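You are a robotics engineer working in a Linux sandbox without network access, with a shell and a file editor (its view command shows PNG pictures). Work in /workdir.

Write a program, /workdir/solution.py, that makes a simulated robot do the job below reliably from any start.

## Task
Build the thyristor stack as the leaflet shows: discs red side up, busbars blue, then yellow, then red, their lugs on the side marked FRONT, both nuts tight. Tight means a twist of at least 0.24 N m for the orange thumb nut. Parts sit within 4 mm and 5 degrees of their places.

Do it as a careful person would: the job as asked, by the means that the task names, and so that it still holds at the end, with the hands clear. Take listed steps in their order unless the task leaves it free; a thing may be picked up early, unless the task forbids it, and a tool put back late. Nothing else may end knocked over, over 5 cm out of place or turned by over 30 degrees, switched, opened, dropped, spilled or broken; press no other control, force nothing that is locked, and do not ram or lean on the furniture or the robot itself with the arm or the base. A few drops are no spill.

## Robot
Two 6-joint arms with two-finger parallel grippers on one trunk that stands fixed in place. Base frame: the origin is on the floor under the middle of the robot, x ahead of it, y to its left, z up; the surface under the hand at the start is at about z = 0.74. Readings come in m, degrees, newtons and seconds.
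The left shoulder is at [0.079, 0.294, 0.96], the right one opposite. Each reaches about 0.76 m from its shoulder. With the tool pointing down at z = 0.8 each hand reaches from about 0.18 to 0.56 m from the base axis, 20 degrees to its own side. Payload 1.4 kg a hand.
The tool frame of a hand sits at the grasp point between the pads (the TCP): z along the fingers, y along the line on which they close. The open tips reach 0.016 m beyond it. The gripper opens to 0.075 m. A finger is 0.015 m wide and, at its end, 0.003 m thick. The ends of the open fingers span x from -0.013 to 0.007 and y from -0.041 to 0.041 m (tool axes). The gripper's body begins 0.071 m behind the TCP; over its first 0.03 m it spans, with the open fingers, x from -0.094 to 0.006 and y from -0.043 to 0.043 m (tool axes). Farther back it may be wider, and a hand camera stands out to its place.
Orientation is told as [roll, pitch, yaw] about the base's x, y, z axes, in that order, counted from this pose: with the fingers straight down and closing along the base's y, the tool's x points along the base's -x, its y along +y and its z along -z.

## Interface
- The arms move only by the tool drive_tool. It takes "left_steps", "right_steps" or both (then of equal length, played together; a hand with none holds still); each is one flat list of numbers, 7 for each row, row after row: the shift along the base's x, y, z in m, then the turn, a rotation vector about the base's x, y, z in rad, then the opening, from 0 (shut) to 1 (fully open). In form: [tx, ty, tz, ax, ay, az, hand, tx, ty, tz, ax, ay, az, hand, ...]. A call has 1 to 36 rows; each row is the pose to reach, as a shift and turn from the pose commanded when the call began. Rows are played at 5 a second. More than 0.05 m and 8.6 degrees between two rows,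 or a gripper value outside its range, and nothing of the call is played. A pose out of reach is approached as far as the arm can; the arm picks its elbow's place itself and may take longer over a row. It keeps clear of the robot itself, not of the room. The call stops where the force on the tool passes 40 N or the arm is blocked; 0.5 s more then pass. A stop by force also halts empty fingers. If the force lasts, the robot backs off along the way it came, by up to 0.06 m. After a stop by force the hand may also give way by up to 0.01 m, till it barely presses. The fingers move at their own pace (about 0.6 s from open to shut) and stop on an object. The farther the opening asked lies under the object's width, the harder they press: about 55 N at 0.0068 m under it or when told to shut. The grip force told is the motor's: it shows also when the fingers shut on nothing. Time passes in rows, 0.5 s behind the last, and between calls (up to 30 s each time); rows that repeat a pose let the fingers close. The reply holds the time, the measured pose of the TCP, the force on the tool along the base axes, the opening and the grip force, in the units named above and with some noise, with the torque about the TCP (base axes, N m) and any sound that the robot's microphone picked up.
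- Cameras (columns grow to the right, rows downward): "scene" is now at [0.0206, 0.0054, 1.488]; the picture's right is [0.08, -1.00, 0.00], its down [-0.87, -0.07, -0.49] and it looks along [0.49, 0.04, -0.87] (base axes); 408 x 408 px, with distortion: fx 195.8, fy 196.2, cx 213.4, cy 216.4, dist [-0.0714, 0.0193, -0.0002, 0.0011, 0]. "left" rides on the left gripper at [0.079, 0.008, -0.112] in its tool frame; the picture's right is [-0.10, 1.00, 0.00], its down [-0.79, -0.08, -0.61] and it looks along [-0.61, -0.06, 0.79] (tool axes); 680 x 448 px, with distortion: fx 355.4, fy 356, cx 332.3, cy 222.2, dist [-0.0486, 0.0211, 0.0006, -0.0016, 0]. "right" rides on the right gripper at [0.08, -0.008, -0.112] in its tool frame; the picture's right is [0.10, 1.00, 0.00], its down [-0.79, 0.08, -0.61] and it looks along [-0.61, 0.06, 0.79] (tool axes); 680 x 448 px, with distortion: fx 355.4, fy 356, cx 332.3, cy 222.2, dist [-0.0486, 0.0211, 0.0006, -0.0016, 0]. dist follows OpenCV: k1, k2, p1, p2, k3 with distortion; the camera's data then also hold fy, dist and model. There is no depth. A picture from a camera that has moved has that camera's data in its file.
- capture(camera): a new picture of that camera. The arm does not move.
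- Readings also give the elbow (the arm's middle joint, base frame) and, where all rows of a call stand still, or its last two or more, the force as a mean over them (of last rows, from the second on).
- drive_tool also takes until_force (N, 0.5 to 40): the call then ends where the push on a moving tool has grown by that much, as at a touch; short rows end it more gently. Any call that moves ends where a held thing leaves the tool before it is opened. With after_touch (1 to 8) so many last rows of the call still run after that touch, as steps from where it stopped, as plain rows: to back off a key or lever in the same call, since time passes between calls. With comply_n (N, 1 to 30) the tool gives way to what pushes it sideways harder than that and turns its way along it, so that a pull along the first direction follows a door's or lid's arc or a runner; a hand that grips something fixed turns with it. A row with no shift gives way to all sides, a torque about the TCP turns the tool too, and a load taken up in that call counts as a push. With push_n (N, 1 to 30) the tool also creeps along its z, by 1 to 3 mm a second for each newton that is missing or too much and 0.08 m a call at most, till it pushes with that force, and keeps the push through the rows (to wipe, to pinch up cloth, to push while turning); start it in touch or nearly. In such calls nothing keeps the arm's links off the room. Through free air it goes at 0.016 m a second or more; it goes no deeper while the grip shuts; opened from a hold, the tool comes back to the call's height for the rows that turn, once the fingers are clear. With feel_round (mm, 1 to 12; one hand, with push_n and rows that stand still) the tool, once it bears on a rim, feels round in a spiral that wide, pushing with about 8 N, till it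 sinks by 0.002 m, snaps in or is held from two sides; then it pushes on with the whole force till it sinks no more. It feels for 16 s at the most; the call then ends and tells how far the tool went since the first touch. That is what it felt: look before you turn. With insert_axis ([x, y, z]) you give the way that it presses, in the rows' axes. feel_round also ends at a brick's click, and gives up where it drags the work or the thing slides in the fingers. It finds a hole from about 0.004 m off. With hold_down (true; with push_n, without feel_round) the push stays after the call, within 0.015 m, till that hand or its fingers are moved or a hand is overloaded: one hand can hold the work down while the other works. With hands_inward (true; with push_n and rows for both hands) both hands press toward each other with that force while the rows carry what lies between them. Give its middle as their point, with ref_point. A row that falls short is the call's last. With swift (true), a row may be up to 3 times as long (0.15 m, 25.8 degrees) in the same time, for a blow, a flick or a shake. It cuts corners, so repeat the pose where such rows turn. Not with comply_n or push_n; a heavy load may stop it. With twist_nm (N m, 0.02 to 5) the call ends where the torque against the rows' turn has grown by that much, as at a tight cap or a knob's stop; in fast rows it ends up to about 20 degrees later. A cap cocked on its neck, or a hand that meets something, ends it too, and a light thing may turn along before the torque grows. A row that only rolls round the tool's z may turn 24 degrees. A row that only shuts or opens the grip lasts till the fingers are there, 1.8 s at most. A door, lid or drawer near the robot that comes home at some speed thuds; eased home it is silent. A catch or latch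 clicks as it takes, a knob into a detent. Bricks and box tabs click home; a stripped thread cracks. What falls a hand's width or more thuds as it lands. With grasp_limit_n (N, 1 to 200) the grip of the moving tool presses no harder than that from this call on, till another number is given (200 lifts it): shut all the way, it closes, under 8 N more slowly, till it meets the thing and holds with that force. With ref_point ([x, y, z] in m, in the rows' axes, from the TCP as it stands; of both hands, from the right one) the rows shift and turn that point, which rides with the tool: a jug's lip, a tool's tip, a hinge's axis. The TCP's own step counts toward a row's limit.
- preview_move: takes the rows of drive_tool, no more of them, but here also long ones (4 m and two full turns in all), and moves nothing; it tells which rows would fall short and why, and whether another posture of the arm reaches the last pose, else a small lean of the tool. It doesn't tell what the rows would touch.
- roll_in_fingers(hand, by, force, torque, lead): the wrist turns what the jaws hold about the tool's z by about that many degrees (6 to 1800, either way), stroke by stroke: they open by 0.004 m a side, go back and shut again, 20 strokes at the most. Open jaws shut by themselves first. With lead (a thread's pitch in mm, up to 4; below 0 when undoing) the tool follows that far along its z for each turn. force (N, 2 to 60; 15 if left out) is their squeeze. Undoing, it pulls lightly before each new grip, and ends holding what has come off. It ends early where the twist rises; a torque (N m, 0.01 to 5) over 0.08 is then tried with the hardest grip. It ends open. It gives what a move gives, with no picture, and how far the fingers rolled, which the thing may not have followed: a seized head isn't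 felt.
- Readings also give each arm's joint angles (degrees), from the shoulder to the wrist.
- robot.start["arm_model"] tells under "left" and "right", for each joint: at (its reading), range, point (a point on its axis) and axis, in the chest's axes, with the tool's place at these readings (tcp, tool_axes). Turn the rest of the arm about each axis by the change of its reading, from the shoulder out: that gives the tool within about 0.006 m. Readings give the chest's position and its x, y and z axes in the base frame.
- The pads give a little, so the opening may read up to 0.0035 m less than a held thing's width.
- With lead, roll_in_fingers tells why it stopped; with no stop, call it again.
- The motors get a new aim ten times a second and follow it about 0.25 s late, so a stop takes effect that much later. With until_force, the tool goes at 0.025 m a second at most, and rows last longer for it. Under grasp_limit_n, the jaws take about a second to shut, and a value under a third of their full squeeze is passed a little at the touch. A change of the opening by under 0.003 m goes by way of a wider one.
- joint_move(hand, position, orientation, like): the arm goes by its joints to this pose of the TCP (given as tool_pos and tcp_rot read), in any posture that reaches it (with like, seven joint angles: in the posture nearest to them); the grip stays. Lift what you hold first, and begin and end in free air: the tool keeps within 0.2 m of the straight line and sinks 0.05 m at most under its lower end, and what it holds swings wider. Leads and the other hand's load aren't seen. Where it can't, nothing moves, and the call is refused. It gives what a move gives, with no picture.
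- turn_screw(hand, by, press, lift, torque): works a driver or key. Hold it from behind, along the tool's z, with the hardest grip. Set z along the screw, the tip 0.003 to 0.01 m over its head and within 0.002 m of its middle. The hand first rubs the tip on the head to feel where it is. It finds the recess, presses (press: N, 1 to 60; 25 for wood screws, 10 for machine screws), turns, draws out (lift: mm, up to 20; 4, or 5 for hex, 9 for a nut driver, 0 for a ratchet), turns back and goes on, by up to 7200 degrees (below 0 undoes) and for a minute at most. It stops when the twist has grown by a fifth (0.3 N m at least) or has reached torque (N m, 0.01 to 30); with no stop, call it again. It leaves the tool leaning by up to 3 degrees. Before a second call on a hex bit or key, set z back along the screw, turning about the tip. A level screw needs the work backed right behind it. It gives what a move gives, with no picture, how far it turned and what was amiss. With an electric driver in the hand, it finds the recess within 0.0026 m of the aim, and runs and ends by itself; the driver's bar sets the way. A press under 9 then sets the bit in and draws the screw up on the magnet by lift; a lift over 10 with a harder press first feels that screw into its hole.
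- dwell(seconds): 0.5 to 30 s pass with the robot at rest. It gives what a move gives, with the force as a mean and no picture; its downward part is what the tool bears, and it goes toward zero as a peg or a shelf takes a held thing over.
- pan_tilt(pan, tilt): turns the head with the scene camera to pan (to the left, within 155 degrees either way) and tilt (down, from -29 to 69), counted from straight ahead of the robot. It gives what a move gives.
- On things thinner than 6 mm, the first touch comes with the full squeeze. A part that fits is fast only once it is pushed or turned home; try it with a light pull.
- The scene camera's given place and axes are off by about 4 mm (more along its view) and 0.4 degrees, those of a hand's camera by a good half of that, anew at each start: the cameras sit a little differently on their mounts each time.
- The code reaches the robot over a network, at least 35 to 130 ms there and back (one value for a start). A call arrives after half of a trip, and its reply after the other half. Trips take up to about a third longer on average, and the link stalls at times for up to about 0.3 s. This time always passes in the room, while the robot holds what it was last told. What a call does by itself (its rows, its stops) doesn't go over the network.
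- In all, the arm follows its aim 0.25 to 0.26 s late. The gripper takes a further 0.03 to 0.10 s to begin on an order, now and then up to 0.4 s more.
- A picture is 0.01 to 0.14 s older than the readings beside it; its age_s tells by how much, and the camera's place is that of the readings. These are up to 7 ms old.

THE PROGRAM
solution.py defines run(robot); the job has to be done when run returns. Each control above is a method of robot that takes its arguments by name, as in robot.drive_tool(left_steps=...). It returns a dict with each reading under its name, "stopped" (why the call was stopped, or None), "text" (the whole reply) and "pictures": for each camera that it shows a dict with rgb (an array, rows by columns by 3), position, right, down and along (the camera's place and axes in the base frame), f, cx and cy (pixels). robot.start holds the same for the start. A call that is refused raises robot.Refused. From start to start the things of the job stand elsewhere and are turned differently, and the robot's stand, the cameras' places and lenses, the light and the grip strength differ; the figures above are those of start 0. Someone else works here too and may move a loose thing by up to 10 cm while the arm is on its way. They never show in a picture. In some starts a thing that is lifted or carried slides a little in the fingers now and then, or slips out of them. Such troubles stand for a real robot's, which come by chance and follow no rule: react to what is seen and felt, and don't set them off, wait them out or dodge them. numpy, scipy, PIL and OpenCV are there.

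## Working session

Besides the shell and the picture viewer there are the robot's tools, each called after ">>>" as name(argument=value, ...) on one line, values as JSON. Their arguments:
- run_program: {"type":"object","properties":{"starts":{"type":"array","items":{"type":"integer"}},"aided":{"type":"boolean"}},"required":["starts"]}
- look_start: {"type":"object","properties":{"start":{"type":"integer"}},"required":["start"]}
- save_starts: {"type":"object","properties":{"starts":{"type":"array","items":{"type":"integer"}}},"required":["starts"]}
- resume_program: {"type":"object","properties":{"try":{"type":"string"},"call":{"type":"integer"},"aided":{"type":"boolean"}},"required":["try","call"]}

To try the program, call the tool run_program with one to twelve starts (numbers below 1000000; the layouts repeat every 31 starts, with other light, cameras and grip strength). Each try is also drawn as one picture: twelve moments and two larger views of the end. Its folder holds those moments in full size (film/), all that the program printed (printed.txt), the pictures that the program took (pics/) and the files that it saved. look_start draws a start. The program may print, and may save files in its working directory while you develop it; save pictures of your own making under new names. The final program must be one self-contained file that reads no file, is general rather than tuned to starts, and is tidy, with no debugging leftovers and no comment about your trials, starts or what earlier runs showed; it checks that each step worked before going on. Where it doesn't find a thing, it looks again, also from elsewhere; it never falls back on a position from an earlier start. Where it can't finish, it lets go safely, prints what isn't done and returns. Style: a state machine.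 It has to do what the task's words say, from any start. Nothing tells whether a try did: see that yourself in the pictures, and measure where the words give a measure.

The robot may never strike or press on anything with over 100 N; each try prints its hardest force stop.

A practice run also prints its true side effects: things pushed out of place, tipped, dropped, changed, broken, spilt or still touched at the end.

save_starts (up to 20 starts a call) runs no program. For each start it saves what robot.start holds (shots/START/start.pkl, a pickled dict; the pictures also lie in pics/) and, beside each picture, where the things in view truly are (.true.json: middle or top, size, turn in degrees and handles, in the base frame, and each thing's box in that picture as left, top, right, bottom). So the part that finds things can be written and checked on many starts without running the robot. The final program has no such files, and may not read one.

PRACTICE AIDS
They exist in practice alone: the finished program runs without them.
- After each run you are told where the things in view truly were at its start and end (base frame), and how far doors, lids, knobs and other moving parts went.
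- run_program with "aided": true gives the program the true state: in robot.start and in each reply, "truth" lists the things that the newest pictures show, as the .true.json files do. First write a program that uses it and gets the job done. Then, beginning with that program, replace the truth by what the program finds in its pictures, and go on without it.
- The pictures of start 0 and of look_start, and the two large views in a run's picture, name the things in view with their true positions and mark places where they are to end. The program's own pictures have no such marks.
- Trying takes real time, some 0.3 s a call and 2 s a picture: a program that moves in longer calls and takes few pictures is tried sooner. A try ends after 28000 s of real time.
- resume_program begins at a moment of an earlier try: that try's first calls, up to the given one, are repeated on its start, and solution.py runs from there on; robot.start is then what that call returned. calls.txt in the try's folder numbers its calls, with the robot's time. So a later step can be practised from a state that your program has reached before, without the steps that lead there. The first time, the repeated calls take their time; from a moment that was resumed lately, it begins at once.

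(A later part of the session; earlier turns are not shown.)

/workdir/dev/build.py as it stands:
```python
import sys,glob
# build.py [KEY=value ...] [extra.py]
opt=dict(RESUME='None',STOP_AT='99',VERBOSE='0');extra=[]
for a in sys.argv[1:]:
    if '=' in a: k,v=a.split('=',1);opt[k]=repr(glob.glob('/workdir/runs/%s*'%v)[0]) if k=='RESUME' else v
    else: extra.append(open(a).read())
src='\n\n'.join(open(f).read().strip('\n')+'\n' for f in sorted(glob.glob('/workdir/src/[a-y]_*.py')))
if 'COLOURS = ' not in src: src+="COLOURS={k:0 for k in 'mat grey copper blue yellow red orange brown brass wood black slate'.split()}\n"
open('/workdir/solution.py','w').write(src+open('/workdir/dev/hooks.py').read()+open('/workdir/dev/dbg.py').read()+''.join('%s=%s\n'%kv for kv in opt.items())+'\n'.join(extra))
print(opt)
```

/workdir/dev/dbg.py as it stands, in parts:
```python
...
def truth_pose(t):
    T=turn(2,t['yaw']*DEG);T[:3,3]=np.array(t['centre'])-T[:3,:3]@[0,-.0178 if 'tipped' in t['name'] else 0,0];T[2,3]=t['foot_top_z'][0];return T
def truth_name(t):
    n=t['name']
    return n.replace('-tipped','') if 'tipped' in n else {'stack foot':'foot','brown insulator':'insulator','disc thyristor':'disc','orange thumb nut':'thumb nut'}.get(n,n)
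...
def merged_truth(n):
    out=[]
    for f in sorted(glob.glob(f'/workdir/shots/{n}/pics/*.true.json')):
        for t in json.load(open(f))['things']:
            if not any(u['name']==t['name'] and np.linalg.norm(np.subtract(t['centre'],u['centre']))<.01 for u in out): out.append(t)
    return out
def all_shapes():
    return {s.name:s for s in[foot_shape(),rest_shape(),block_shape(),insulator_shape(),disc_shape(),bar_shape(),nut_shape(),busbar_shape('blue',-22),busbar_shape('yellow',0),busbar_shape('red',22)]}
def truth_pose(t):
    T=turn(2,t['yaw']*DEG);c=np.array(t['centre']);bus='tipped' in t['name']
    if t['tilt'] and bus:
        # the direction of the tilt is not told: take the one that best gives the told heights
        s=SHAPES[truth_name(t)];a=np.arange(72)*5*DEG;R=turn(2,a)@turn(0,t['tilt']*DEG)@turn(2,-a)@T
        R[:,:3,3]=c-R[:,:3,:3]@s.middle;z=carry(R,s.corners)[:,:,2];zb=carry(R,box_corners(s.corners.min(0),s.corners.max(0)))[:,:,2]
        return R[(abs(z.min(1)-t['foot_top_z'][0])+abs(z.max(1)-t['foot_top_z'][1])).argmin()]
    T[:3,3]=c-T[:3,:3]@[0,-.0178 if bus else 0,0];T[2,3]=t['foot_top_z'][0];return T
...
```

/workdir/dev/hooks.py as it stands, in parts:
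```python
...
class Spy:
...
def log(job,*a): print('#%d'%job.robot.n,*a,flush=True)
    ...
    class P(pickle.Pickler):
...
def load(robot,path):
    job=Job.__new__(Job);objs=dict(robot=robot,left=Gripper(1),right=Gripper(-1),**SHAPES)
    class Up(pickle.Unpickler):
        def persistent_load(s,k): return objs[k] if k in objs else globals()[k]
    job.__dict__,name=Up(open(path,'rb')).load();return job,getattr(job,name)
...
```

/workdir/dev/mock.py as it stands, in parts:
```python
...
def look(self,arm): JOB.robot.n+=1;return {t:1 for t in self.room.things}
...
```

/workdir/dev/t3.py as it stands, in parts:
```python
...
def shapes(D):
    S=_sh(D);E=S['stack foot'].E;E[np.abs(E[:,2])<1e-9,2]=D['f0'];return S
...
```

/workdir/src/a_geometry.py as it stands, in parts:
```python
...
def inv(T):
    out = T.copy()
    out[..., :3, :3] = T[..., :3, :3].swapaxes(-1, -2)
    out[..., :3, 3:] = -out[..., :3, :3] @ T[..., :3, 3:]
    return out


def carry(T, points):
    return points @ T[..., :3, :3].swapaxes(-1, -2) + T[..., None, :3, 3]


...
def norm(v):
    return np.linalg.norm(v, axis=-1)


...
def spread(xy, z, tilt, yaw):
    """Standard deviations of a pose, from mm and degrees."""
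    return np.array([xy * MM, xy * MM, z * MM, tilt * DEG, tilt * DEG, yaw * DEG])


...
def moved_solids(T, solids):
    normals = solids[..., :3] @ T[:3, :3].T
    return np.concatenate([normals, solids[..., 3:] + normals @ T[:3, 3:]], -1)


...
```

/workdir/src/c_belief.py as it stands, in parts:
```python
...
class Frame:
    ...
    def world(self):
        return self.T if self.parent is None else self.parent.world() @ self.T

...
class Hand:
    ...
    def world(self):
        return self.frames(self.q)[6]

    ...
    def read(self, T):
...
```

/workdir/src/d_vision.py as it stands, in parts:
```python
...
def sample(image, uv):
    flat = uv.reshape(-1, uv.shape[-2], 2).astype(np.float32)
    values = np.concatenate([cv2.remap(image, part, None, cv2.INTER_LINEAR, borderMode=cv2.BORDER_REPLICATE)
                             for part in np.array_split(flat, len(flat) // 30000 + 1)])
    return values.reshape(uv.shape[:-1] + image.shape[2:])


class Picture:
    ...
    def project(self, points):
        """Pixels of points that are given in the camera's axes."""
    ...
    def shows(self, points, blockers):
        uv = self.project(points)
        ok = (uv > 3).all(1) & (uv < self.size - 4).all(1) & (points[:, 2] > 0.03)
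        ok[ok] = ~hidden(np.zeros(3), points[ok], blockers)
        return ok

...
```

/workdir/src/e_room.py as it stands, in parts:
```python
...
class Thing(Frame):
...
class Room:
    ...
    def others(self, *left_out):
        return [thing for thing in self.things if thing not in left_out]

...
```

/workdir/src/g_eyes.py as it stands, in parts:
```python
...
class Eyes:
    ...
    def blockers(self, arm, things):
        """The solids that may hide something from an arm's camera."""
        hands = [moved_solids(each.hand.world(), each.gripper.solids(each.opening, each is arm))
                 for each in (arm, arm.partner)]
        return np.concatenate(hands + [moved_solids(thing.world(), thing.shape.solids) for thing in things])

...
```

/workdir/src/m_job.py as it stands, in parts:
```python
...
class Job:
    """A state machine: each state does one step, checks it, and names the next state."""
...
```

```bash
cd /workdir; cat dev/hooks.py dev/dbg.py dev/mock.py dev/off.py dev/lib.py dev/mont.py dev/crop.py; ls runs
```

```text
# ======== development hooks
import pickle,io,os,time,glob,json,traceback
np.set_printoptions(precision=1,suppress=True,linewidth=220)
class Spy:
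    def __init__(s,robot,n=0):
        s.r=robot;s.n=n;s.start=robot.start;s.Refused=robot.Refused;s.truth=[];s.last=None
    def __getattr__(s,name):
        f=getattr(s.r,name)
        def call(**kw):
            s.n+=1;r=f(**kw)
            if name=='capture': s.truth=r.get('truth') or []
            else: s.last=r
            for k in r:
                if 'out of reach' in k: print('  #%d'%s.n,k,r[k])
            if r.get('stopped'): print('  #%d STOP'%s.n,r['stopped'])
            t=r.get('text','')
            for key in('ound','hear','thud','click','crack'):
                i=t.find(key)
                if i>=0 and name!='capture': print('  #%d'%s.n,t[max(0,i-10):i+70].replace('\n',' '));break
            return r
        return call
def log(job,*a): print('#%d'%job.robot.n,*a,flush=True)
JOB=None
def truth_err(job,thing):
    c=thing.middle() if 'busbar' in thing.shape.name else carry(thing.world(),np.array([[0,0,thing.shape.middle[2]]]))[0]
    ts=[t for t in job.robot.truth if truth_name(t)==thing.shape.name]
    if not ts: return ''
    t=min(ts,key=lambda t:norm(t['centre']-c));return 'true-est %s tilt %s'%((t['centre']-c)@job.room.bench[:3,:3]*1e3,t['tilt'])+(' z %s yaw %s'%(t['foot_top_z'][0],t['yaw']) if 'nut' in t['name'] else '')
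_look=Eyes.look
def look(self,arm):
    job=JOB;fits={};_fit=Eyes.fit
    def fit(s,a,thing,*k):
        fits[thing]=_fit(s,a,thing,*k);return fits[thing]
    Eyes.fit=fit;before=arm.hand.frames(arm.hand.q)[6];q=arm.hand.q
    try: seen=_look(self,arm)
    finally: Eyes.fit=_fit
    im=canvas(arm.picture)
    for f in fits.values():
        if f.count: draw_fit(im,arm.picture,f)
    cv2.imwrite('dbg_%03d.jpg'%job.robot.n,im[::-1,::-1],[1,85])
    th=job.move.thing if job.move else None
    o=' '.join('%s!%.2f/%d/%.0f'%(t.shape.name[:4],f.share,f.count,f.surprise) for t,f in fits.items() if t not in seen and f.count>=20)
    x=''
    if th in fits: x='| %s %.2f/%d/%.0f %s'%(th.shape.name[:4],fits[th].share,fits[th].count,fits[th].surprise,truth_err(job,th))
    if th is not None and th.parent is job.move.arm.hand: x+=' inhand %s'%(step_between(np.eye(4),job.move.grip@th.T)*U)
    log(job,' look',arm.side[0],'seen',len(seen),'innov %.1f'%(norm(arm.hand.frames(q)[6][:3,3]-before[:3,3])*1e3),o,x)
    return seen
Eyes.look=look
_settle=Arm.settle
def settle(self,T,tol,*a,**k):
    n=JOB.robot.n;m=_settle(self,T,tol,*a,**k)
    if VERBOSE: log(JOB,' settle',self.side[0],'%d calls miss %.1f'%(JOB.robot.n-n,m*1e3),'trim',self.trim/DEG)
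    return m
Arm.settle=settle
_follow=Arm.follow
def follow(self,way,pace=1.0,**k):
    _follow(self,way,pace,**k)
    if VERBOSE: log(JOB,' follow',self.side[0],len(way),'miss',(self.hand.world()[:3,3]-way[-1][:3,3])@JOB.room.bench[:3,:3]*1e3,'dq',(self.hand.q-self.aim)/DEG)
Arm.follow=follow
_play=Arm.play;PLAYS=[]
def play(self,joints,*a,**k):
    q0=self.hand.q;r=_play(self,joints,*a,**k)
    PLAYS.append(dict(n=JOB.robot.n,side=self.side,q0=q0,q=self.hand.q,aim=self.aim,cmd=unchain(inv(self.hand.place)@self.command),trim=self.trim,lead=self.lead,rows=len(joints),held=self.held and self.held.shape.name,give=self.give(self.aim,self.force),force=self.force,op=self.opening))
    return r
Arm.play=play
_wiggle=Job.wiggle
def wiggle(self,arm,place,radius):
    a=(inv(place)@arm.held.world());_wiggle(self,arm,place,radius);b=(inv(place)@arm.held.world())
    log(self,' wiggle %.1f'%(radius*1e3),step_between(np.eye(4),a)*U,'->',step_between(np.eye(4),b)*U)
Job.wiggle=wiggle
_twist=Job.twist
def twist(self,turns,grip,torque):
    arm=self.move.arm;info=[];pl=arm.play
    def play(joints,*a,**k):
        r=pl(joints,*a,**k);L=self.robot.last
        if 'twist_nm' in k and L: info.append('lag %s F %s T %s op %.1f/%.0fN'%(step_between(arm.aimed(),arm.hand.world())*U,L[arm.side+'_ft_force'],L[arm.side+'_ft_torque'],arm.opening*1e3,L[arm.side+'_grip_force']))
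        return r
    arm.play=play
    try: r=_twist(self,turns,grip,torque)
    finally: del arm.play
    log(self,' twist',grip,'z %.1f'%(self.move.thing.T[2,3]*1e3),r and round(r/DEG,1),*info);return r
Job.twist=twist
def lean_of(g): return round(np.degrees(np.arctan2(g[:2,2]@-g[:2,0]/max(norm(g[:2,0]),1e-9),-g[2,2])))
def describe(job):
    m=job.move;B=inv(job.room.bench);f=lambda T:'%s/%.0f'%(((B@T)[:2,3]*1e3).round(),yaw_of(B@T)/DEG)
    if isinstance(m,Haul): return '%s %s cost %.1f from %s to %s joints %s'%(m.thing.shape.name,m.arm.side,m.cost,f(m.thing.world()),f(trailed(m.thing.world()@m.twin,m.way)),m.arm.hand.joints(m.thing.world()@m.twin@m.tool)[0]/DEG)
    return '%s %s cost %.1f lean %d at %s w%.0f from %s to %s'%(m.thing.shape.name,m.arm.side,m.cost,lean_of(m.grip),(carry(m.grip,PAD)[0]*1e3).round(),m.width*1e3,f(m.thing.world()),'STACK tilt %.0f z %.0f'%(np.degrees(np.arccos(min(1,m.goal[2,2]))),(m.goal[2,3]-TABLE)*1e3) if m.final else f(m.goal))
def persistent(job):
    ids={id(job.robot):'robot'};objs={'robot':job.robot}
    for k,v in list(job.shapes.items())+[(a.side,a.gripper) for a in job.arms]+[(k,v) for k,v in globals().items() if isinstance(v,type) and v.__module__==Job.__module__]:
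        ids[id(v)]=k;objs[k]=v
    return ids,objs
def save(job,state):
    ids,_=persistent(job)
    class P(pickle.Pickler):
        def persistent_id(s,o): return ids.get(id(o))
    pics=[a.picture for a in job.arms]
    for a in job.arms:
        p=Picture.__new__(Picture);p.__dict__={k:v for k,v in a.picture.__dict__.items() if np.size(v)<100 and k!='camera'};a.picture=p
    with open('ck_%03d_%s.pkl'%(job.robot.n,state.__name__),'wb') as f: P(f).dump((job.__dict__,state.__name__))
    for a,p in zip(job.arms,pics): a.picture=p
def load(robot,path):
    job=Job.__new__(Job);objs=dict(robot=robot,left=Gripper(1),right=Gripper(-1),**SHAPES)
    class Up(pickle.Unpickler):
        def persistent_load(s,k): return objs[k] if k in objs else globals()[k]
    job.__dict__,name=Up(open(path,'rb')).load();return job,getattr(job,name)
def aided_survey(self):
    tr=list(self.robot.start['truth'])
    for a in self.arms: a.follow([a.home],opening=FULL_OPENING)
    for t in self.robot.capture(camera='scene')['truth']:
        if not any(u['name']==t['name'] and norm(np.subtract(t['centre'],u['centre']))<.01 for u in tr): tr.append(t)
    for t in tr:
        if truth_name(t) in self.shapes:
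            s=self.shapes[truth_name(t)];th=Thing(self.belief,s,truth_pose(t),spread(3,3,6,4) if t['tilt'] else spread(3,.2,.15,3 if s.symmetry else .01));self.room.things.append(th)
            if s.name=='foot': self.stack=[th]
    true_bench(self.room,self.stack[0].T,([t for t in tr if t['name']=='leaflet']+[None])[0])
    for a,ps in zip(self.arms,([(-.13,-.1),(-.1,.05),(.1,-.1)],[(.15,-.08),(.15,.05),(0,.05)])):
        for p in ps:
            pts=carry(self.room.bench,np.c_[np.stack(grid([-.06,0,.06],[-.06,0,.06]),1)+p,np.zeros(9)])
            self.travel(a,self.planner.viewpoint(a,pts,self.room.things,near=.24),0.0);self.eyes.look(a)
        if a.sign>0: self.travel(a,a.home)
    return self.choose
def run(robot):
    global JOB,SHAPES
    SHAPES=all_shapes();t0=time.time()
    if RESUME:
        spy=Spy(robot,int(os.path.basename(RESUME).split('_')[1]));job,state=load(spy,RESUME)
    else:
        job=Job(Spy(robot));state=aided_survey.__get__(job)
    JOB=job
    if 'experiment' in globals(): state=experiment(job,state)
    while state:
        log(job,state.__name__.upper(),'%.0fs'%(time.time()-t0),describe(job) if state.__name__ in('fetch','haul') else '')
        if job.robot.n and hasattr(job,state.__name__): save(job,state)
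        if state.__name__=='choose' and len(job.stack)>STOP_AT: break
        try: state=state()
        except Trouble as e:
            log(job,'TROUBLE',e);break
        except Exception:
            print(traceback.format_exc());break
    if PLAYS: pickle.dump(PLAYS,open('plays.pkl','wb'))
np.set_printoptions(precision=2,suppress=True,linewidth=200)
U=np.array([1e3]*3+[1/DEG]*3)
def truth_pose(t):
    T=turn(2,t['yaw']*DEG);T[:3,3]=np.array(t['centre'])-T[:3,:3]@[0,-.0178 if 'tipped' in t['name'] else 0,0];T[2,3]=t['foot_top_z'][0];return T
def truth_name(t):
    n=t['name']
    return n.replace('-tipped','') if 'tipped' in n else {'stack foot':'foot','brown insulator':'insulator','disc thyristor':'disc','orange thumb nut':'thumb nut'}.get(n,n)
def canvas(pic,sc=2): return cv2.resize(np.clip(pic.rgb,0,255).astype(np.uint8)[:,:,::-1],None,fx=sc,fy=sc,interpolation=cv2.INTER_CUBIC)
def dots(im,uv,col,sc=2,r=13):
    for u in uv:
        if abs(u).max()<5000: cv2.circle(im,tuple(np.int32(((u+.5)*sc-.5)*16)),r,col,-1,16,4)
def draw_fit(im,pic,f,sc=2):
    if f.count:
        uv=pic.project(carry(f.T,f.edges[:,:3]));dots(im,uv[f.matched],(0,255,0),sc);dots(im,uv[~f.matched],(255,0,255),sc)
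def merged_truth(n):
    out=[]
    for f in sorted(glob.glob(f'/workdir/shots/{n}/pics/*.true.json')):
        for t in json.load(open(f))['things']:
            if not any(u['name']==t['name'] and np.linalg.norm(np.subtract(t['centre'],u['centre']))<.01 for u in out): out.append(t)
    return out
def all_shapes():
    return {s.name:s for s in[foot_shape(),rest_shape(),block_shape(),insulator_shape(),disc_shape(),bar_shape(),nut_shape(),busbar_shape('blue',-22),busbar_shape('yellow',0),busbar_shape('red',22)]}
def truth_pose(t):
    T=turn(2,t['yaw']*DEG);c=np.array(t['centre']);bus='tipped' in t['name']
    if t['tilt'] and bus:
        # the direction of the tilt is not told: take the one that best gives the told heights
        s=SHAPES[truth_name(t)];a=np.arange(72)*5*DEG;R=turn(2,a)@turn(0,t['tilt']*DEG)@turn(2,-a)@T
        R[:,:3,3]=c-R[:,:3,:3]@s.middle;z=carry(R,s.corners)[:,:,2];zb=carry(R,box_corners(s.corners.min(0),s.corners.max(0)))[:,:,2]
        return R[(abs(z.min(1)-t['foot_top_z'][0])+abs(z.max(1)-t['foot_top_z'][1])).argmin()]
    T[:3,3]=c-T[:3,:3]@[0,-.0178 if bus else 0,0];T[2,3]=t['foot_top_z'][0];return T
def true_bench(room,F,leaflet=None):
    room.bench=F.copy();room.low=np.array([-.275,-.25]);room.high=np.array([.275,.55])
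    L=F@shift(0,.175) if leaflet is None else truth_pose(leaflet)@shift(0,-.0965)
    room.walls=[(F,np.array([-1,-.6,-1]),np.array([-.278,1,2])),(L@turn(0,-20*DEG),np.array([-.21,0,0]),np.array([.21,.1,.285])),(np.eye(4),np.array([-.3,-.5,0]),np.array([.165,.5,.95]))]
# offline run of the planner with perfect execution:  mock.py start...
import sys,pickle,glob,subprocess,os
exec(open('/workdir/solution.py').read())
RESUME=None;VERBOSE=0
class Robot:
    class Refused(Exception): pass
    def __init__(s,n):
        s.start=pickle.load(open(f'/workdir/shots/{n}/start.pkl','rb'));s.start['truth']=merged_truth(n);s.state=dict(s.start)
        if n==12: s.start['truth'].append(dict(name='stack foot',centre=[.544,-.021,.83],yaw=-135,tilt=0,foot_top_z=[.74,.9]))
    def capture(s,camera): return dict(truth=[])
    def drive_tool(s,**kw): return dict(s.state,stopped=None)
ROWS=[0]
def play(self,joints,opening=None,force=None,**o):
    JOB.robot.n+=1;ROWS[0]+=len(joints)
    assert self.hand.joints(self.hand.frames(joints)[:,6],0,5*DEG)[1].all(),'rows out of reach'
    self.aim=self.hand.q=joints[-1]
    if opening is not None:
        self.asked=self.opening=np.ravel(opening)[-1]
        m=JOB.move
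        if self.asked==0 and m and m.arm is self and len(joints)==1 and hasattr(m,'grip') and length(self.aimed(),m.thing.world()@m.grip)<.2: self.opening=m.width
Arm.play=play
_p=play
def play(self,joints,opening=None,force=None,**o):
    _p(self,joints,opening,force)
    if o.get('grasp_limit_n',200)<200: self.opening=.031
    if o.get('twist_nm',0)>.3: self.aim=self.hand.q=joints[2];return 'twist'
Arm.play=play
def look(self,arm): JOB.robot.n+=1;return {t:1 for t in self.room.things}
Eyes.look=look
save=lambda *a:0
def log(job,*a):
    if a[0] in('FETCH','TROUBLE','FINISH','HAUL') or len(sys.argv)==2 and a[0].isupper(): print(' ',*a,flush=True)
_route=Planner.route
def route(self,arm,goal,opening):
    try: return _route(self,arm,goal,opening)
    except Trouble:
        ends=np.array([arm.aimed(),goal]);B=inv(self.room.bench)
        print('   route fails: held',arm.held and arm.held.shape.name,'ends',(B@ends)[:,:3,3]*1e3,'gaps',self.gaps(arm,ends,opening)*1e3,'q',arm.hand.joints(ends)[0]/DEG,'apart',apart(balls(arm.hand.frames(arm.hand.joints(ends)[0])),arm.partner.balls())*1e3,'partner',(B@arm.partner.aimed())[:3,3]*1e3);raise
Planner.route=route
for n in map(int,sys.argv[1:]):
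    print('start',n);ROWS[0]=0;run(Robot(n));print('  calls',JOB.robot.n,'rows',ROWS[0],'stack',len(JOB.stack)-1)
# offline helpers: load a checkpoint, replay a look from the saved picture
exec(open('/workdir/solution.py').read())
RESUME=None
SHAPES=all_shapes()
def picfile(d,n):
    caps=[int(l.split()[0]) for l in open(d+'/calls.txt') if 'capture' in l or 'pan_tilt' in l]
    fs=sorted([f for f in glob.glob(d+'/pics/*.png') if '/000_' not in f],key=lambda f:int(os.path.basename(f).split('_')[0]))
    return fs[len(fs)-len(caps)+caps.index(n)][:-4]
class Fake:
    def __init__(s,d): s.d=d;s.n=0;s.truth=[]
    def capture(s,camera):
        f=picfile(s.d,s.n);j=json.load(open(f+'.json'));j['rgb']=cv2.imread(f+'.png')[:,:,::-1];return dict(pictures={camera:j})
def at(run,n):
    global JOB
    d=glob.glob(f'/workdir/runs/{run}*')[0];JOB,state=load(Fake(d),sorted(glob.glob(f'{d}/ck_{n:03d}_*'))[0]);return JOB
def replay(job,n,side):
    job.robot.n=n;arm=job.arms['lr'.index(side[0])];return arm,_look(job.eyes,arm)
def wire(im,pic,T,hull,col,sc=2):
    H=ConvexHull(hull);uv=pic.project(carry(T,hull))
    for k,s in enumerate(H.simplices):
        for j,nb in enumerate(H.neighbors[k]):
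            if abs(H.equations[k,:3]@H.equations[nb,:3])<.9999:
                a,b=np.delete(s,j);cv2.line(im,*[tuple(np.int32((uv[i]+.5)*sc)) for i in(a,b)],col,1,16)
import glob,pickle,json,time,sys
COLOURS={k:0 for k in 'mat grey copper blue yellow red orange brown brass wood black slate'.split()}
exec('\n'.join(open(f).read() for f in sorted(glob.glob('/workdir/src/[a-y]_*.py'))))
exec(open('/workdir/dev/dbg.py').read())
import sys,cv2,numpy as np,os
# mont.py out cols scale files...
out,cols,sc=sys.argv[1],int(sys.argv[2]),float(sys.argv[3])
ims=[]
for f in sys.argv[4:]:
    im=cv2.imread(f)
    if 'scene' not in f and 'film' not in f and 'dbg' not in f: im=im[::-1,::-1].copy()
    im=cv2.resize(im,None,fx=sc,fy=sc,interpolation=cv2.INTER_CUBIC if sc>1 else cv2.INTER_AREA)
    cv2.putText(im,os.path.basename(f)[:-4],(5,15),0,.5,(0,255,255),1)
    ims.append(im)
H=max(i.shape[0] for i in ims);W=max(i.shape[1] for i in ims)
ims=[cv2.copyMakeBorder(i,0,H-i.shape[0],0,W-i.shape[1],0) for i in ims]
while len(ims)%cols: ims.append(ims[0]*0)
cv2.imwrite(out,np.vstack([np.hstack(ims[i:i+cols]) for i in range(0,len(ims),cols)]))
import sys,cv2,numpy as np
# crop.py out scale (file x0 y0 x1 y1)...   coordinates in the turned picture
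out,sc=sys.argv[1],float(sys.argv[2]);a=sys.argv[3:]
ims=[]
for i in range(0,len(a),5):
    im=cv2.imread(a[i])
    if 'scene' not in a[i] and 'dbg' not in a[i]: im=im[::-1,::-1]
    x0,y0,x1,y1=map(int,a[i+1:i+5])
    ims.append(cv2.resize(im[y0:y1,x0:x1],None,fx=sc,fy=sc,interpolation=cv2.INTER_CUBIC))
H=max(i.shape[0] for i in ims)
cv2.imwrite(out,np.hstack([cv2.copyMakeBorder(i,0,H-i.shape[0],0,4,0) for i in ims]))
002_start1
004_start0
005_start0
006_start0
007_start0
007_start21
007_start7
008_start0
008_start21
008_start22
009_start0
010_start0
011_start0
012_start0
012_start22
013_start22
014_start0
015_start0
```

```bash
cd /workdir; python3 dev/build.py VERBOSE=0
```

```text
{'RESUME': 'None', 'STOP_AT': '99', 'VERBOSE': '0'}
```

>>> run_program(starts=[0,22], aided=true)

```text
start 0: the program ran to its end; ended at 126 s after 83 calls; force stops 0; side effects: none; picture: runs/016_start0/film.png
truly, at the start (base frame, m): brown insulator middle [0.5, 0.069, 0.749], turned -132.0 degrees; blue-tipped busbar middle [0.346, -0.058, 0.763], turned 152.0 degrees; cooling block middle [0.541, 0.25, 0.752], turned -158.0 degrees; disc thyristor middle [0.462, 0.17, 0.75], turned -149.0 degrees; yellow-tipped busbar middle [0.42, -0.149, 0.762], turned -125.0 degrees; cooling block middle [0.596, 0.146, 0.752], turned -142.0 degrees; disc thyristor middle [0.373, 0.094, 0.75], turned 146.0 degrees; red-tipped busbar middle [0.501, -0.207, 0.762], turned -125.0 degrees; cooling block middle [0.692, 0.11, 0.752], turned -137.0 degrees; brown insulator middle [0.427, 0.022, 0.749], turned 24.0 degrees; clamp bar middle [0.74, 0.024, 0.745], turned -149.0 degrees; orange thumb nut middle [0.677, -0.064, 0.75], turned 118.0 degrees; orange thumb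 nut middle [0.585, -0.144, 0.75], turned 67.0 degrees; busbar rest middle [0.434, -0.159, 0.745], turned -125.0 degrees; stack foot middle [0.544, -0.021, 0.834], turned -135.0 degrees
truly, at the end (base frame, m): brown insulator middle [0.5, 0.069, 0.749], turned -132.0 degrees; blue-tipped busbar middle [0.533, -0.009, 0.786], turned -135.0 degrees; cooling block middle [0.541, 0.25, 0.752], turned -158.0 degrees; disc thyristor middle [0.462, 0.17, 0.75], turned -149.0 degrees; yellow-tipped busbar middle [0.42, -0.149, 0.762], turned -125.0 degrees; cooling block middle [0.574, 0.167, 0.752], turned -144.0 degrees; disc thyristor middle [0.373, 0.094, 0.75], turned 146.0 degrees; red-tipped busbar middle [0.501, -0.207, 0.762], turned -125.0 degrees; cooling block middle [0.692, 0.11, 0.752], turned -137.0 degrees; brown insulator middle [0.544, -0.021, 0.765], turned 5.0 degrees; clamp bar middle [0.74, 0.024, 0.745], turned -149.0 degrees; orange thumb nut middle [0.677, -0.064, 0.75], turned 118.0 degrees; orange thumb nut middle [0.585, -0.144, 0.75], turned 67.0 degrees; stack foot middle [0.544, -0.021, 0.834], turned -135.0 degrees; busbar rest middle [0.434, -0.159, 0.745], turned -125.0 degrees; leaflet middle [0.747, -0.233, 0.873], turned -128.0 degrees
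 insulator left cost 9.7 lean 61 at [-0.  0. 12.] w42 from [  22. -140.]/157 to STACK tilt 0 z 19
#32  look l seen 14 innov 0.8  | insu 0.53/32/1 true-est [ 1.28 -0.42 -0.09] tilt 0
#38  look l seen 12 innov 0.5 cool!0.62/90/11 cool!0.59/79/4 | insu 0.92/36/1 true-est [ 0.96 -1.5   0.42] tilt 1 inhand [ 0.33 -0.11  0.28  1.71  1.6   0.1 ]
#38 BRING 89s 
#41 LOWER 100s 
#42  look r seen 8 innov 3.5  | insu 0.71/34/7 true-est [-0.78 -1.7  -0.95] tilt 2 inhand [-0.78  1.23  0.3   1.23  1.3   0.12]
#43  look l seen 7 innov 2.1  | insu 0.83/36/1 true-est [ 0.62 -0.73 -0.2 ] tilt 2 inhand [-0.88  1.42  0.4   1.13  1.27  0.15]
#45  look r seen 8 innov 0.2  | insu 0.71/34/2 true-est [ 1.85 -0.59  0.52] tilt 1 inhand [-1.03  1.61  0.4   0.99  1.24  0.16]
#46  look l seen 8 innov 0.2  | insu 0.69/36/0 true-est [ 1.34 -0.55  0.09] tilt 1 inhand [-1.01  1.62  0.42  1.06  1.27  0.17]
#50 CHECK 117s 
#51  look l seen 10 innov 1.6  | insu 0.56/64/1 true-est [ 1.1  -2.04 -0.12] tilt 0
#52  look r seen 9 innov 0.2  | insu 0.73/63/5 true-est [ 0.89 -0.95 -0.07] tilt 0
#52 CHOOSE 121s 
#52 FETCH 121s blue busbar left cost 2.0 lean 44 at [-22. -48.   9.] w18 from [ 178. -109.]/-73 to STACK tilt 0 z 34
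#56  look l seen 4 innov 1.2  | blue 0.85/52/1 true-est [ 1.08 -0.38 -0.37] tilt 17
#61  look l seen 4 innov 0.4  | blue 0.89/38/3 true-est [ 0.89 -0.7  -0.55] tilt 16 inhand [-1.37  0.84 -0.04  0.58 -0.19  1.08]
#61 BRING 137s 
#63 LOWER 147s 
#64  look r seen 12 innov 1.5 cool!0.52/75/0 insu!0.52/48/1 | blue 0.79/47/3 true-est [ 3.31 -1.21 -0.67] tilt 0 inhand [-1.34  0.17  0.1   0.41 -0.09  1.12]
#65  look l seen 7 innov 1.4  | blue 0.85/39/1 true-est [ 1.68 -0.59 -0.32] tilt 0 inhand [-1.35  0.13  0.11  0.41 -0.1   1.17]
#67  look r seen 13 innov 0.2 insu!0.50/48/1 | blue 0.73/49/1 true-est [ 2.38 -0.38 -0.36] tilt 0 inhand [-1.35  0.03  0.14  0.38 -0.04  1.24]
#68  look l seen 7 innov 0.3  | blue 0.70/40/1 true-est [ 1.81  0.14 -0.27] tilt 0 inhand [-1.34  0.02  0.14  0.39 -0.08  1.22]
#78 CHECK 176s 
#79  look l seen 10 innov 0.8 insu!0.65/20/2 | blue 0.77/35/1 true-est [ 1.57 -0.13 -0.23] tilt 0
#80  look r seen 13 innov 0.1 cool!0.40/70/1 | blue 0.74/57/1 true-est [ 1.58 -0.1  -0.17] tilt 0
#80 CHOOSE 180s 
#80 FETCH 182s cooling block left cost 9.1 lean 28 at [ 0. -0.  9.] w56 from [-157.  -81.]/-7 to [ 161. -173.]/-146
#83  look l seen 3 innov 1.7 cool!0.43/88/27 | cool 0.43/88/27 true-est [  2.48 -31.18   1.07] tilt 0
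#83 TROUBLE the cooling block is not where it was

start 22: the program ran to its end; ended at 99 s after 61 calls; force stops 0; side effects: none; picture: runs/016_start22/film.png
truly, at the start (base frame, m): brown insulator middle [0.533, 0.13, 0.749], turned -138.0 degrees; blue-tipped busbar middle [0.385, 0.012, 0.758], turned 125.0 degrees; cooling block middle [0.571, 0.256, 0.752], turned -143.0 degrees; disc thyristor middle [0.477, 0.187, 0.75], turned -153.0 degrees; yellow-tipped busbar middle [0.444, -0.08, 0.762], turned -142.0 degrees; cooling block middle [0.629, 0.183, 0.752], turned -140.0 degrees; disc thyristor middle [0.416, 0.1, 0.75], turned -133.0 degrees; red-tipped busbar middle [0.506, -0.158, 0.762], turned -142.0 degrees; cooling block middle [0.698, 0.133, 0.752], turned -139.0 degrees; brown insulator middle [0.504, 0.055, 0.749], turned -36.0 degrees; clamp bar middle [0.761, 0.077, 0.745], turned -132.0 degrees; orange thumb nut middle [0.691, -0.01, 0.75], turned -154.0 degrees; orange thumb nut middle [0.647, -0.051, 0.75], turned -126.0 degrees; busbar rest middle [0.455, -0.093, 0.745], turned -142.0 degrees; stack foot middle [0.58, 0.014, 0.834], turned -135.0 degrees
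truly, at the end (base frame, m): brown insulator middle [0.582, 0.012, 0.767], turned -125.0 degrees; blue-tipped busbar middle [0.385, 0.012, 0.758], turned 125.0 degrees; cooling block middle [0.571, 0.256, 0.752], turned -143.0 degrees; disc thyristor middle [0.477, 0.187, 0.75], turned -153.0 degrees; yellow-tipped busbar middle [0.444, -0.08, 0.762], turned -142.0 degrees; cooling block middle [0.629, 0.183, 0.752], turned -140.0 degrees; disc thyristor middle [0.416, 0.1, 0.75], turned -133.0 degrees; red-tipped busbar middle [0.506, -0.158, 0.762], turned -142.0 degrees; cooling block middle [0.698, 0.133, 0.752], turned -139.0 degrees; brown insulator middle [0.504, 0.055, 0.749], turned -36.0 degrees; clamp bar middle [0.761, 0.077, 0.745], turned -132.0 degrees; orange thumb nut middle [0.691, -0.01, 0.75], turned -154.0 degrees; orange thumb nut middle [0.627, -0.149, 0.75], turned -131.0 degrees; stack foot middle [0.58, 0.014, 0.834], turned -135.0 degrees; leaflet middle [0.777, -0.186, 0.873], turned -120.0 degrees; busbar rest middle [0.455, -0.093, 0.745], turned -142.0 degrees
#0 AIDED_SURVEY 4s 
#5  look l seen 5 innov 5.3  
#7  look l seen 9 innov 4.6  
#9  look l seen 8 innov 5.7  
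#12  look r seen 10 innov 7.6  
#14  look r seen 9 innov 5.5 disc!0.45/40/2 
#16  look r seen 14 innov 1.7  
#16 CHOOSE 47s 
#16 FETCH 50s insulator left cost 13.7 lean 10 at [-0.  0.  6.] w42 from [ -47. -116.]/-3 to [ 216. -192.]/-29
#19  look l seen 7 innov 2.6 busb!0.40/20/0 | insu 0.82/60/0 true-est [-1.53  1.08 -0.03] tilt 0
#22  look l seen 8 innov 0.9 clam!0.36/25/2 | insu 0.72/60/2 true-est [-1.46  1.11 -0.04] tilt 0
#27  look l seen 8 innov 1.0  | insu 0.76/49/0 true-est [-1.26  1.22 -0.6 ] tilt 0 inhand [ 0.25 -0.54 -0.37 -1.34 -0.55 -0.  ]
#27 SET_ASIDE 72s 
#33  look l seen 7 innov 3.4 busb!0.56/78/5 red !0.39/36/17 | insu 0.82/60/1 true-est [-4.73 -2.04 -0.1 ] tilt 0
#33 CHOOSE 86s 
#33 FETCH 88s insulator left cost 11.0 lean 61 at [-0.  0. 12.] w42 from [ 213. -194.]/-29 to STACK tilt 0 z 19
#35  look l seen 5 innov 0.8  | insu 0.70/63/1 true-est [-4.72 -1.94 -0.17] tilt 0
#38  look l seen 4 innov 0.5 busb!0.56/80/11 | insu 0.86/63/2 true-est [-4.66 -1.94 -0.16] tilt 0
#43  look l seen 5 innov 0.5  | insu 0.78/37/4 true-est [-5.6  -2.   -0.38] tilt 0 inhand [ 0.45  0.47 -1.74 -4.26  0.62 -0.14]
#43 BRING 108s 
#46 LOWER 121s 
#47  look r seen 7 innov 2.9 cool!0.59/27/2 thum!0.44/32/24 | insu 0.87/38/8 true-est [-4.18  0.23 -0.47] tilt 5 inhand [ 0.57 -0.49  1.98 -0.71 -0.39 -0.13]
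#48  look l seen 6 innov 2.0 insu!0.67/27/0 | insu 0.62/40/25 true-est [-2.51  0.48 -0.2 ] tilt 5 inhand [ 1.13 -1.49 -0.62 -0.01 -0.84 -0.12]
#50  look r seen 7 innov 0.2 cool!0.62/24/1 thum!0.45/40/24 | insu 0.71/38/5 true-est [-2.25  1.04 -0.56] tilt 0 inhand [ 1.09 -1.51 -0.54  0.01 -0.9  -0.12]
#51  look l seen 7 innov 0.8  | insu 0.60/40/6 true-est [-1.62  1.02 -0.6 ] tilt 0 inhand [ 0.93 -1.51 -0.65  0.17 -0.84 -0.12]
#59 CHECK 143s 
#60  look l seen 7 innov 1.8 thum!0.50/28/8 | insu 0.79/63/18 true-est [0.01 0.57 0.53] tilt 6
#61  look r seen 8 innov 0.3 cool!0.54/74/1 thum!0.41/34/23 | insu 0.63/65/2 true-est [0.04 0.93 0.27] tilt 6
#61 TROUBLE the insulator does not sit in its place
```

```bash
cd /workdir; ls runs/016_start22 | tr '\n' ' '; rm -f m.png; python3 dev/mont.py m.png 2 0.6 runs/016_start22/dbg_047.jpg runs/016_start22/dbg_048.jpg runs/016_start22/dbg_060.jpg runs/016_start22/dbg_061.jpg
```

```text
calls.txt ck_016_choose.pkl ck_016_fetch.pkl ck_027_set_aside.pkl ck_033_choose.pkl ck_033_fetch.pkl ck_043_bring.pkl ck_046_lower.pkl ck_059_check.pkl dbg_005.jpg dbg_007.jpg dbg_009.jpg dbg_012.jpg dbg_014.jpg dbg_016.jpg dbg_019.jpg dbg_022.jpg dbg_027.jpg dbg_033.jpg dbg_035.jpg dbg_038.jpg dbg_043.jpg dbg_047.jpg dbg_048.jpg dbg_050.jpg dbg_051.jpg dbg_060.jpg dbg_061.jpg film film.png pics plays.pkl printed.txt solution.py 
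```

View /workdir/m.png

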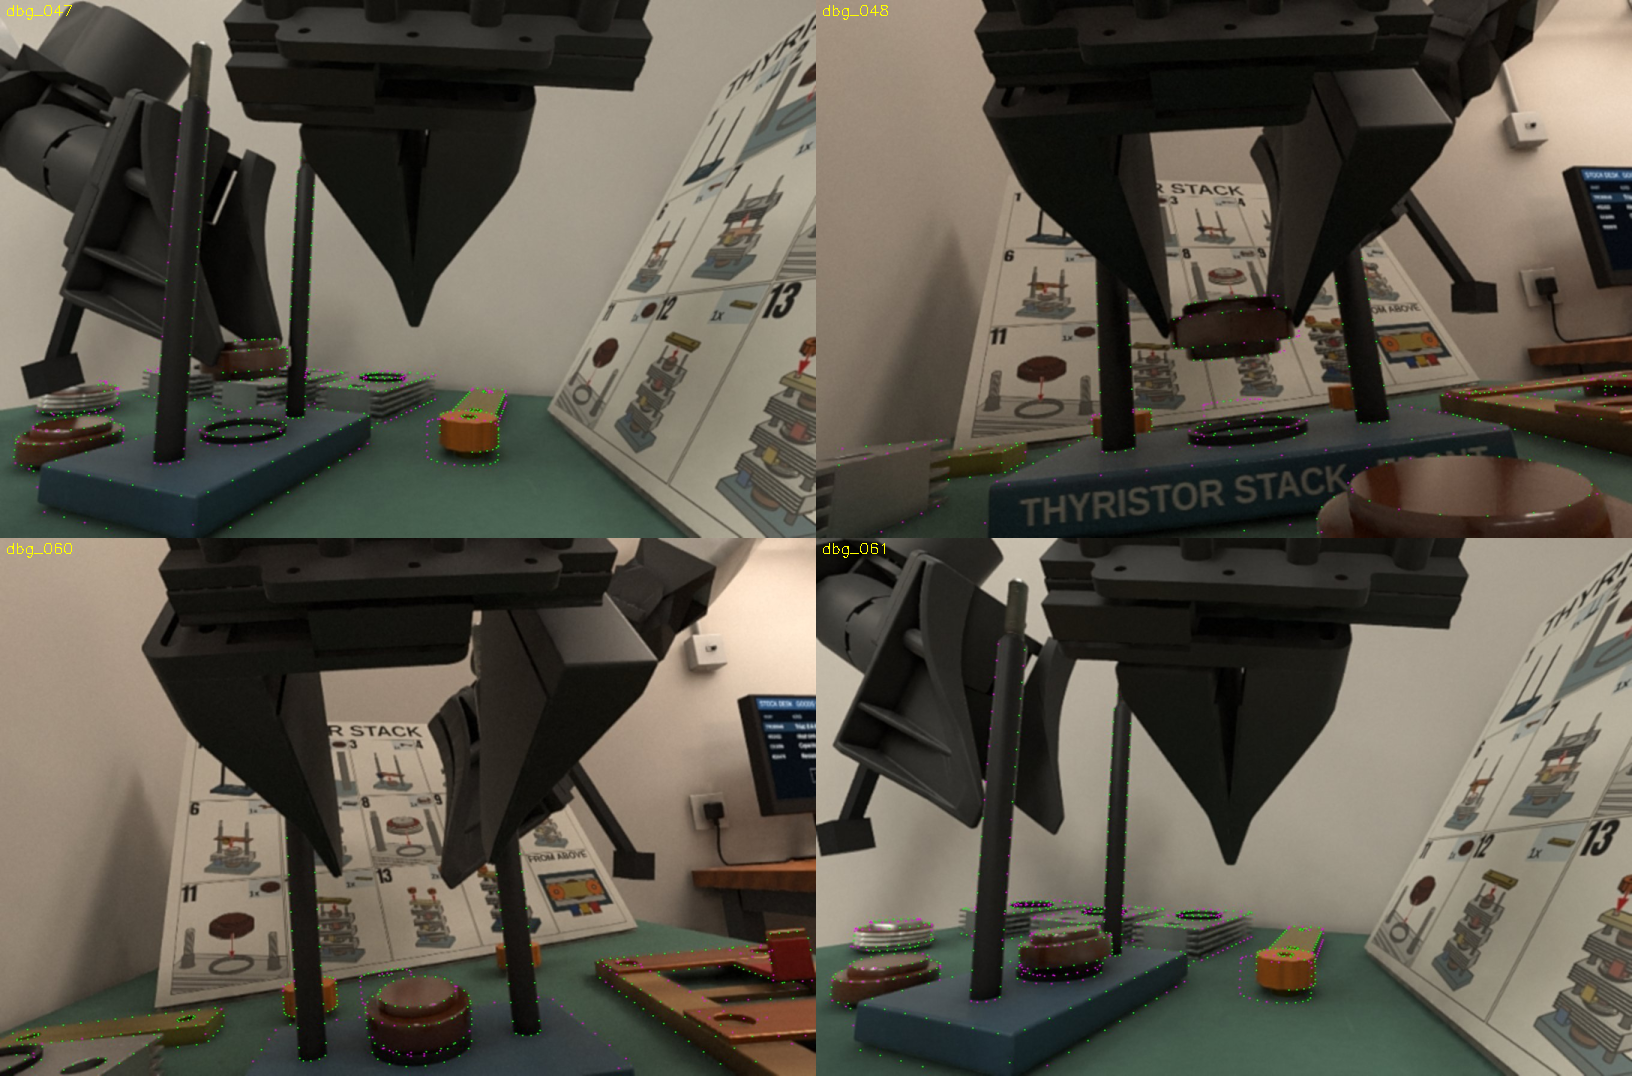

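```bash
cd /workdir; cat > dev/col.py <<'E'
exec(open('/workdir/dev/lib.py').read())
SHAPES=all_shapes()
class R:
    def __init__(s,n): s.start=pickle.load(open(f'/workdir/shots/{n}/start.pkl','rb'))
    def capture(s,camera): return s.start
def mat_colour(rgb):
    L=np.log(rgb[::3,::3].reshape(-1,3)+4);e=L[:,1]-(L[:,0]+L[:,2])/2
    m=(e>.12)&(L[:,1]>np.log(30));return np.median(L[m],0),m.mean()
out=[];POSES={}
_h=Gripper(1),Gripper(-1)
Gripper=lambda s:_h[s<0]
for k in 'foot rest block insulator disc bar nut'.split():
    sh=globals()[k+'_shape']();globals()[k+'_shape']=(lambda sh:lambda:sh)(sh)
busbar_shape=lambda c,x:SHAPES[c+' busbar']
for n in range(31):
    job=Job(R(n));tr=merged_truth(n)
    for t in tr:
        if truth_name(t) in job.shapes:
            s=job.shapes[truth_name(t)];job.room.things.append(Thing(job.belief,s,truth_pose(t),spread(1,1,6,2) if t['tilt'] else spread(.7,.2,.15,.7 if s.symmetry else .01)))
    line=[]
    for a in job.arms:
        job.eyes.look(a);seen=job.eyes.look(a);pic=a.picture;mat,share=mat_colour(pic.smooth);line+=[len(seen),np.exp(mat).round(),round(share,2)]
        POSES[n,a.side]=(a.eye.world(),len(seen))
        if len(seen)<4: continue
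        V=inv(a.eye.world());bl=moved_solids(V,job.eyes.blockers(a,job.room.things))
        for th,f in seen.items():
            if f.share<.6: continue
            S=th.shape.spots;P=carry(f.T,S[:,:3]+S[:,3:6]*1e-3);ok=pic.shows(P,moved_solids(V,job.eyes.blockers(a,job.room.others(th))))&(((S[:,3:6]@f.T[:3,:3].T)*P).sum(1)/norm(P)<-.2+.21*(norm(S[:,3:6])==0))
            if ok.any():
                c=np.log(sample(pic.smooth,pic.project(P[ok])[None])[0]+4)-mat
                out+=[(n,th.shape.name,int(k),*v) for k,v in zip(S[ok,6],c)]
        L=np.log(pic.smooth[::12,::12].reshape(-1,3)+4);e=L[:,1]-(L[:,0]+L[:,2])/2
        out+=[(n,'mat',0,*v) for v in (L[e>.12]-mat)[::8]]
    print(n,*line,flush=True)
pickle.dump((out,POSES),open('dev/col.pkl','wb'))
E
timeout 560 python3 dev/col.py
```

```text
0 13 [ 75. 105.  96.] 0.23 13 [ 88. 120. 110.] 0.28
1 12 [68. 92. 84.] 0.23 14 [67. 87. 77.] 0.21
2 6 [66. 88. 78.] 0.07 13 [67. 91. 82.] 0.27
3 13 [ 86. 107.  92.] 0.23 10 [ 81. 100.  83.] 0.28
4 14 [64. 84. 77.] 0.2 6 [66. 86. 77.] 0.1
5 10 [79. 97. 84.] 0.21 9 [78. 98. 83.] 0.11
6 13 [ 76. 100.  93.] 0.21 13 [ 83. 109.  99.] 0.31
7 13 [67. 86. 77.] 0.22 14 [72. 96. 84.] 0.32
8 13 [ 79. 100.  83.] 0.23 14 [ 92. 116.  96.] 0.25
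9 13 [62. 83. 73.] 0.24 11 [ 75. 101.  90.] 0.29
10 13 [79. 97. 85.] 0.23 13 [67. 94. 87.] 0.25
11 7 [ 91. 115.  97.] 0.07 11 [ 82. 100.  85.] 0.29
12 5 [60. 78. 67.] 0.06 7 [74. 98. 85.] 0.12
13 14 [55. 70. 59.] 0.26 11 [56. 75. 64.] 0.29
14 13 [72. 90. 76.] 0.24 14 [73. 96. 84.] 0.32
15 11 [74. 93. 80.] 0.24 13 [72. 94. 81.] 0.31
16 13 [ 78. 101.  91.] 0.19 12 [ 87. 122. 115.] 0.25
17 13 [ 94. 119. 104.] 0.21 13 [ 74. 100.  88.] 0.26
18 13 [72. 94. 82.] 0.23 15 [72. 98. 87.] 0.28
19 15 [64. 84. 75.] 0.24 13 [64. 90. 84.] 0.35
20 13 [63. 83. 75.] 0.24 14 [ 78. 107.  96.] 0.37
21 14 [67. 85. 74.] 0.21 12 [67. 86. 75.] 0.23
22 11 [69. 84. 69.] 0.22 10 [70. 92. 78.] 0.27
23 13 [65. 84. 74.] 0.23 6 [66. 87. 78.] 0.11
24 13 [71. 89. 79.] 0.2 7 [60. 79. 71.] 0.1
25 12 [67. 81. 68.] 0.21 13 [68. 90. 79.] 0.28
26 14 [101. 128. 107.] 0.26 10 [ 89. 113.  95.] 0.27
27 13 [56. 70. 61.] 0.25 13 [69. 86. 73.] 0.34
28 12 [77. 92. 77.] 0.22 13 [72. 89. 77.] 0.27
29 13 [56. 81. 75.] 0.23 13 [124. 159. 139.] 0.25
30 12 [63. 84. 78.] 0.26 13 [60. 85. 82.] 0.35
```

```bash
cd /workdir; rm -f m.png; python3 dev/mont.py m.png 3 0.75 $(for n in 0 7 13 22 6 30; do echo shots/$n/pics/000_left.png shots/$n/pics/000_right.png; done)
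```

```text
(no output)
```

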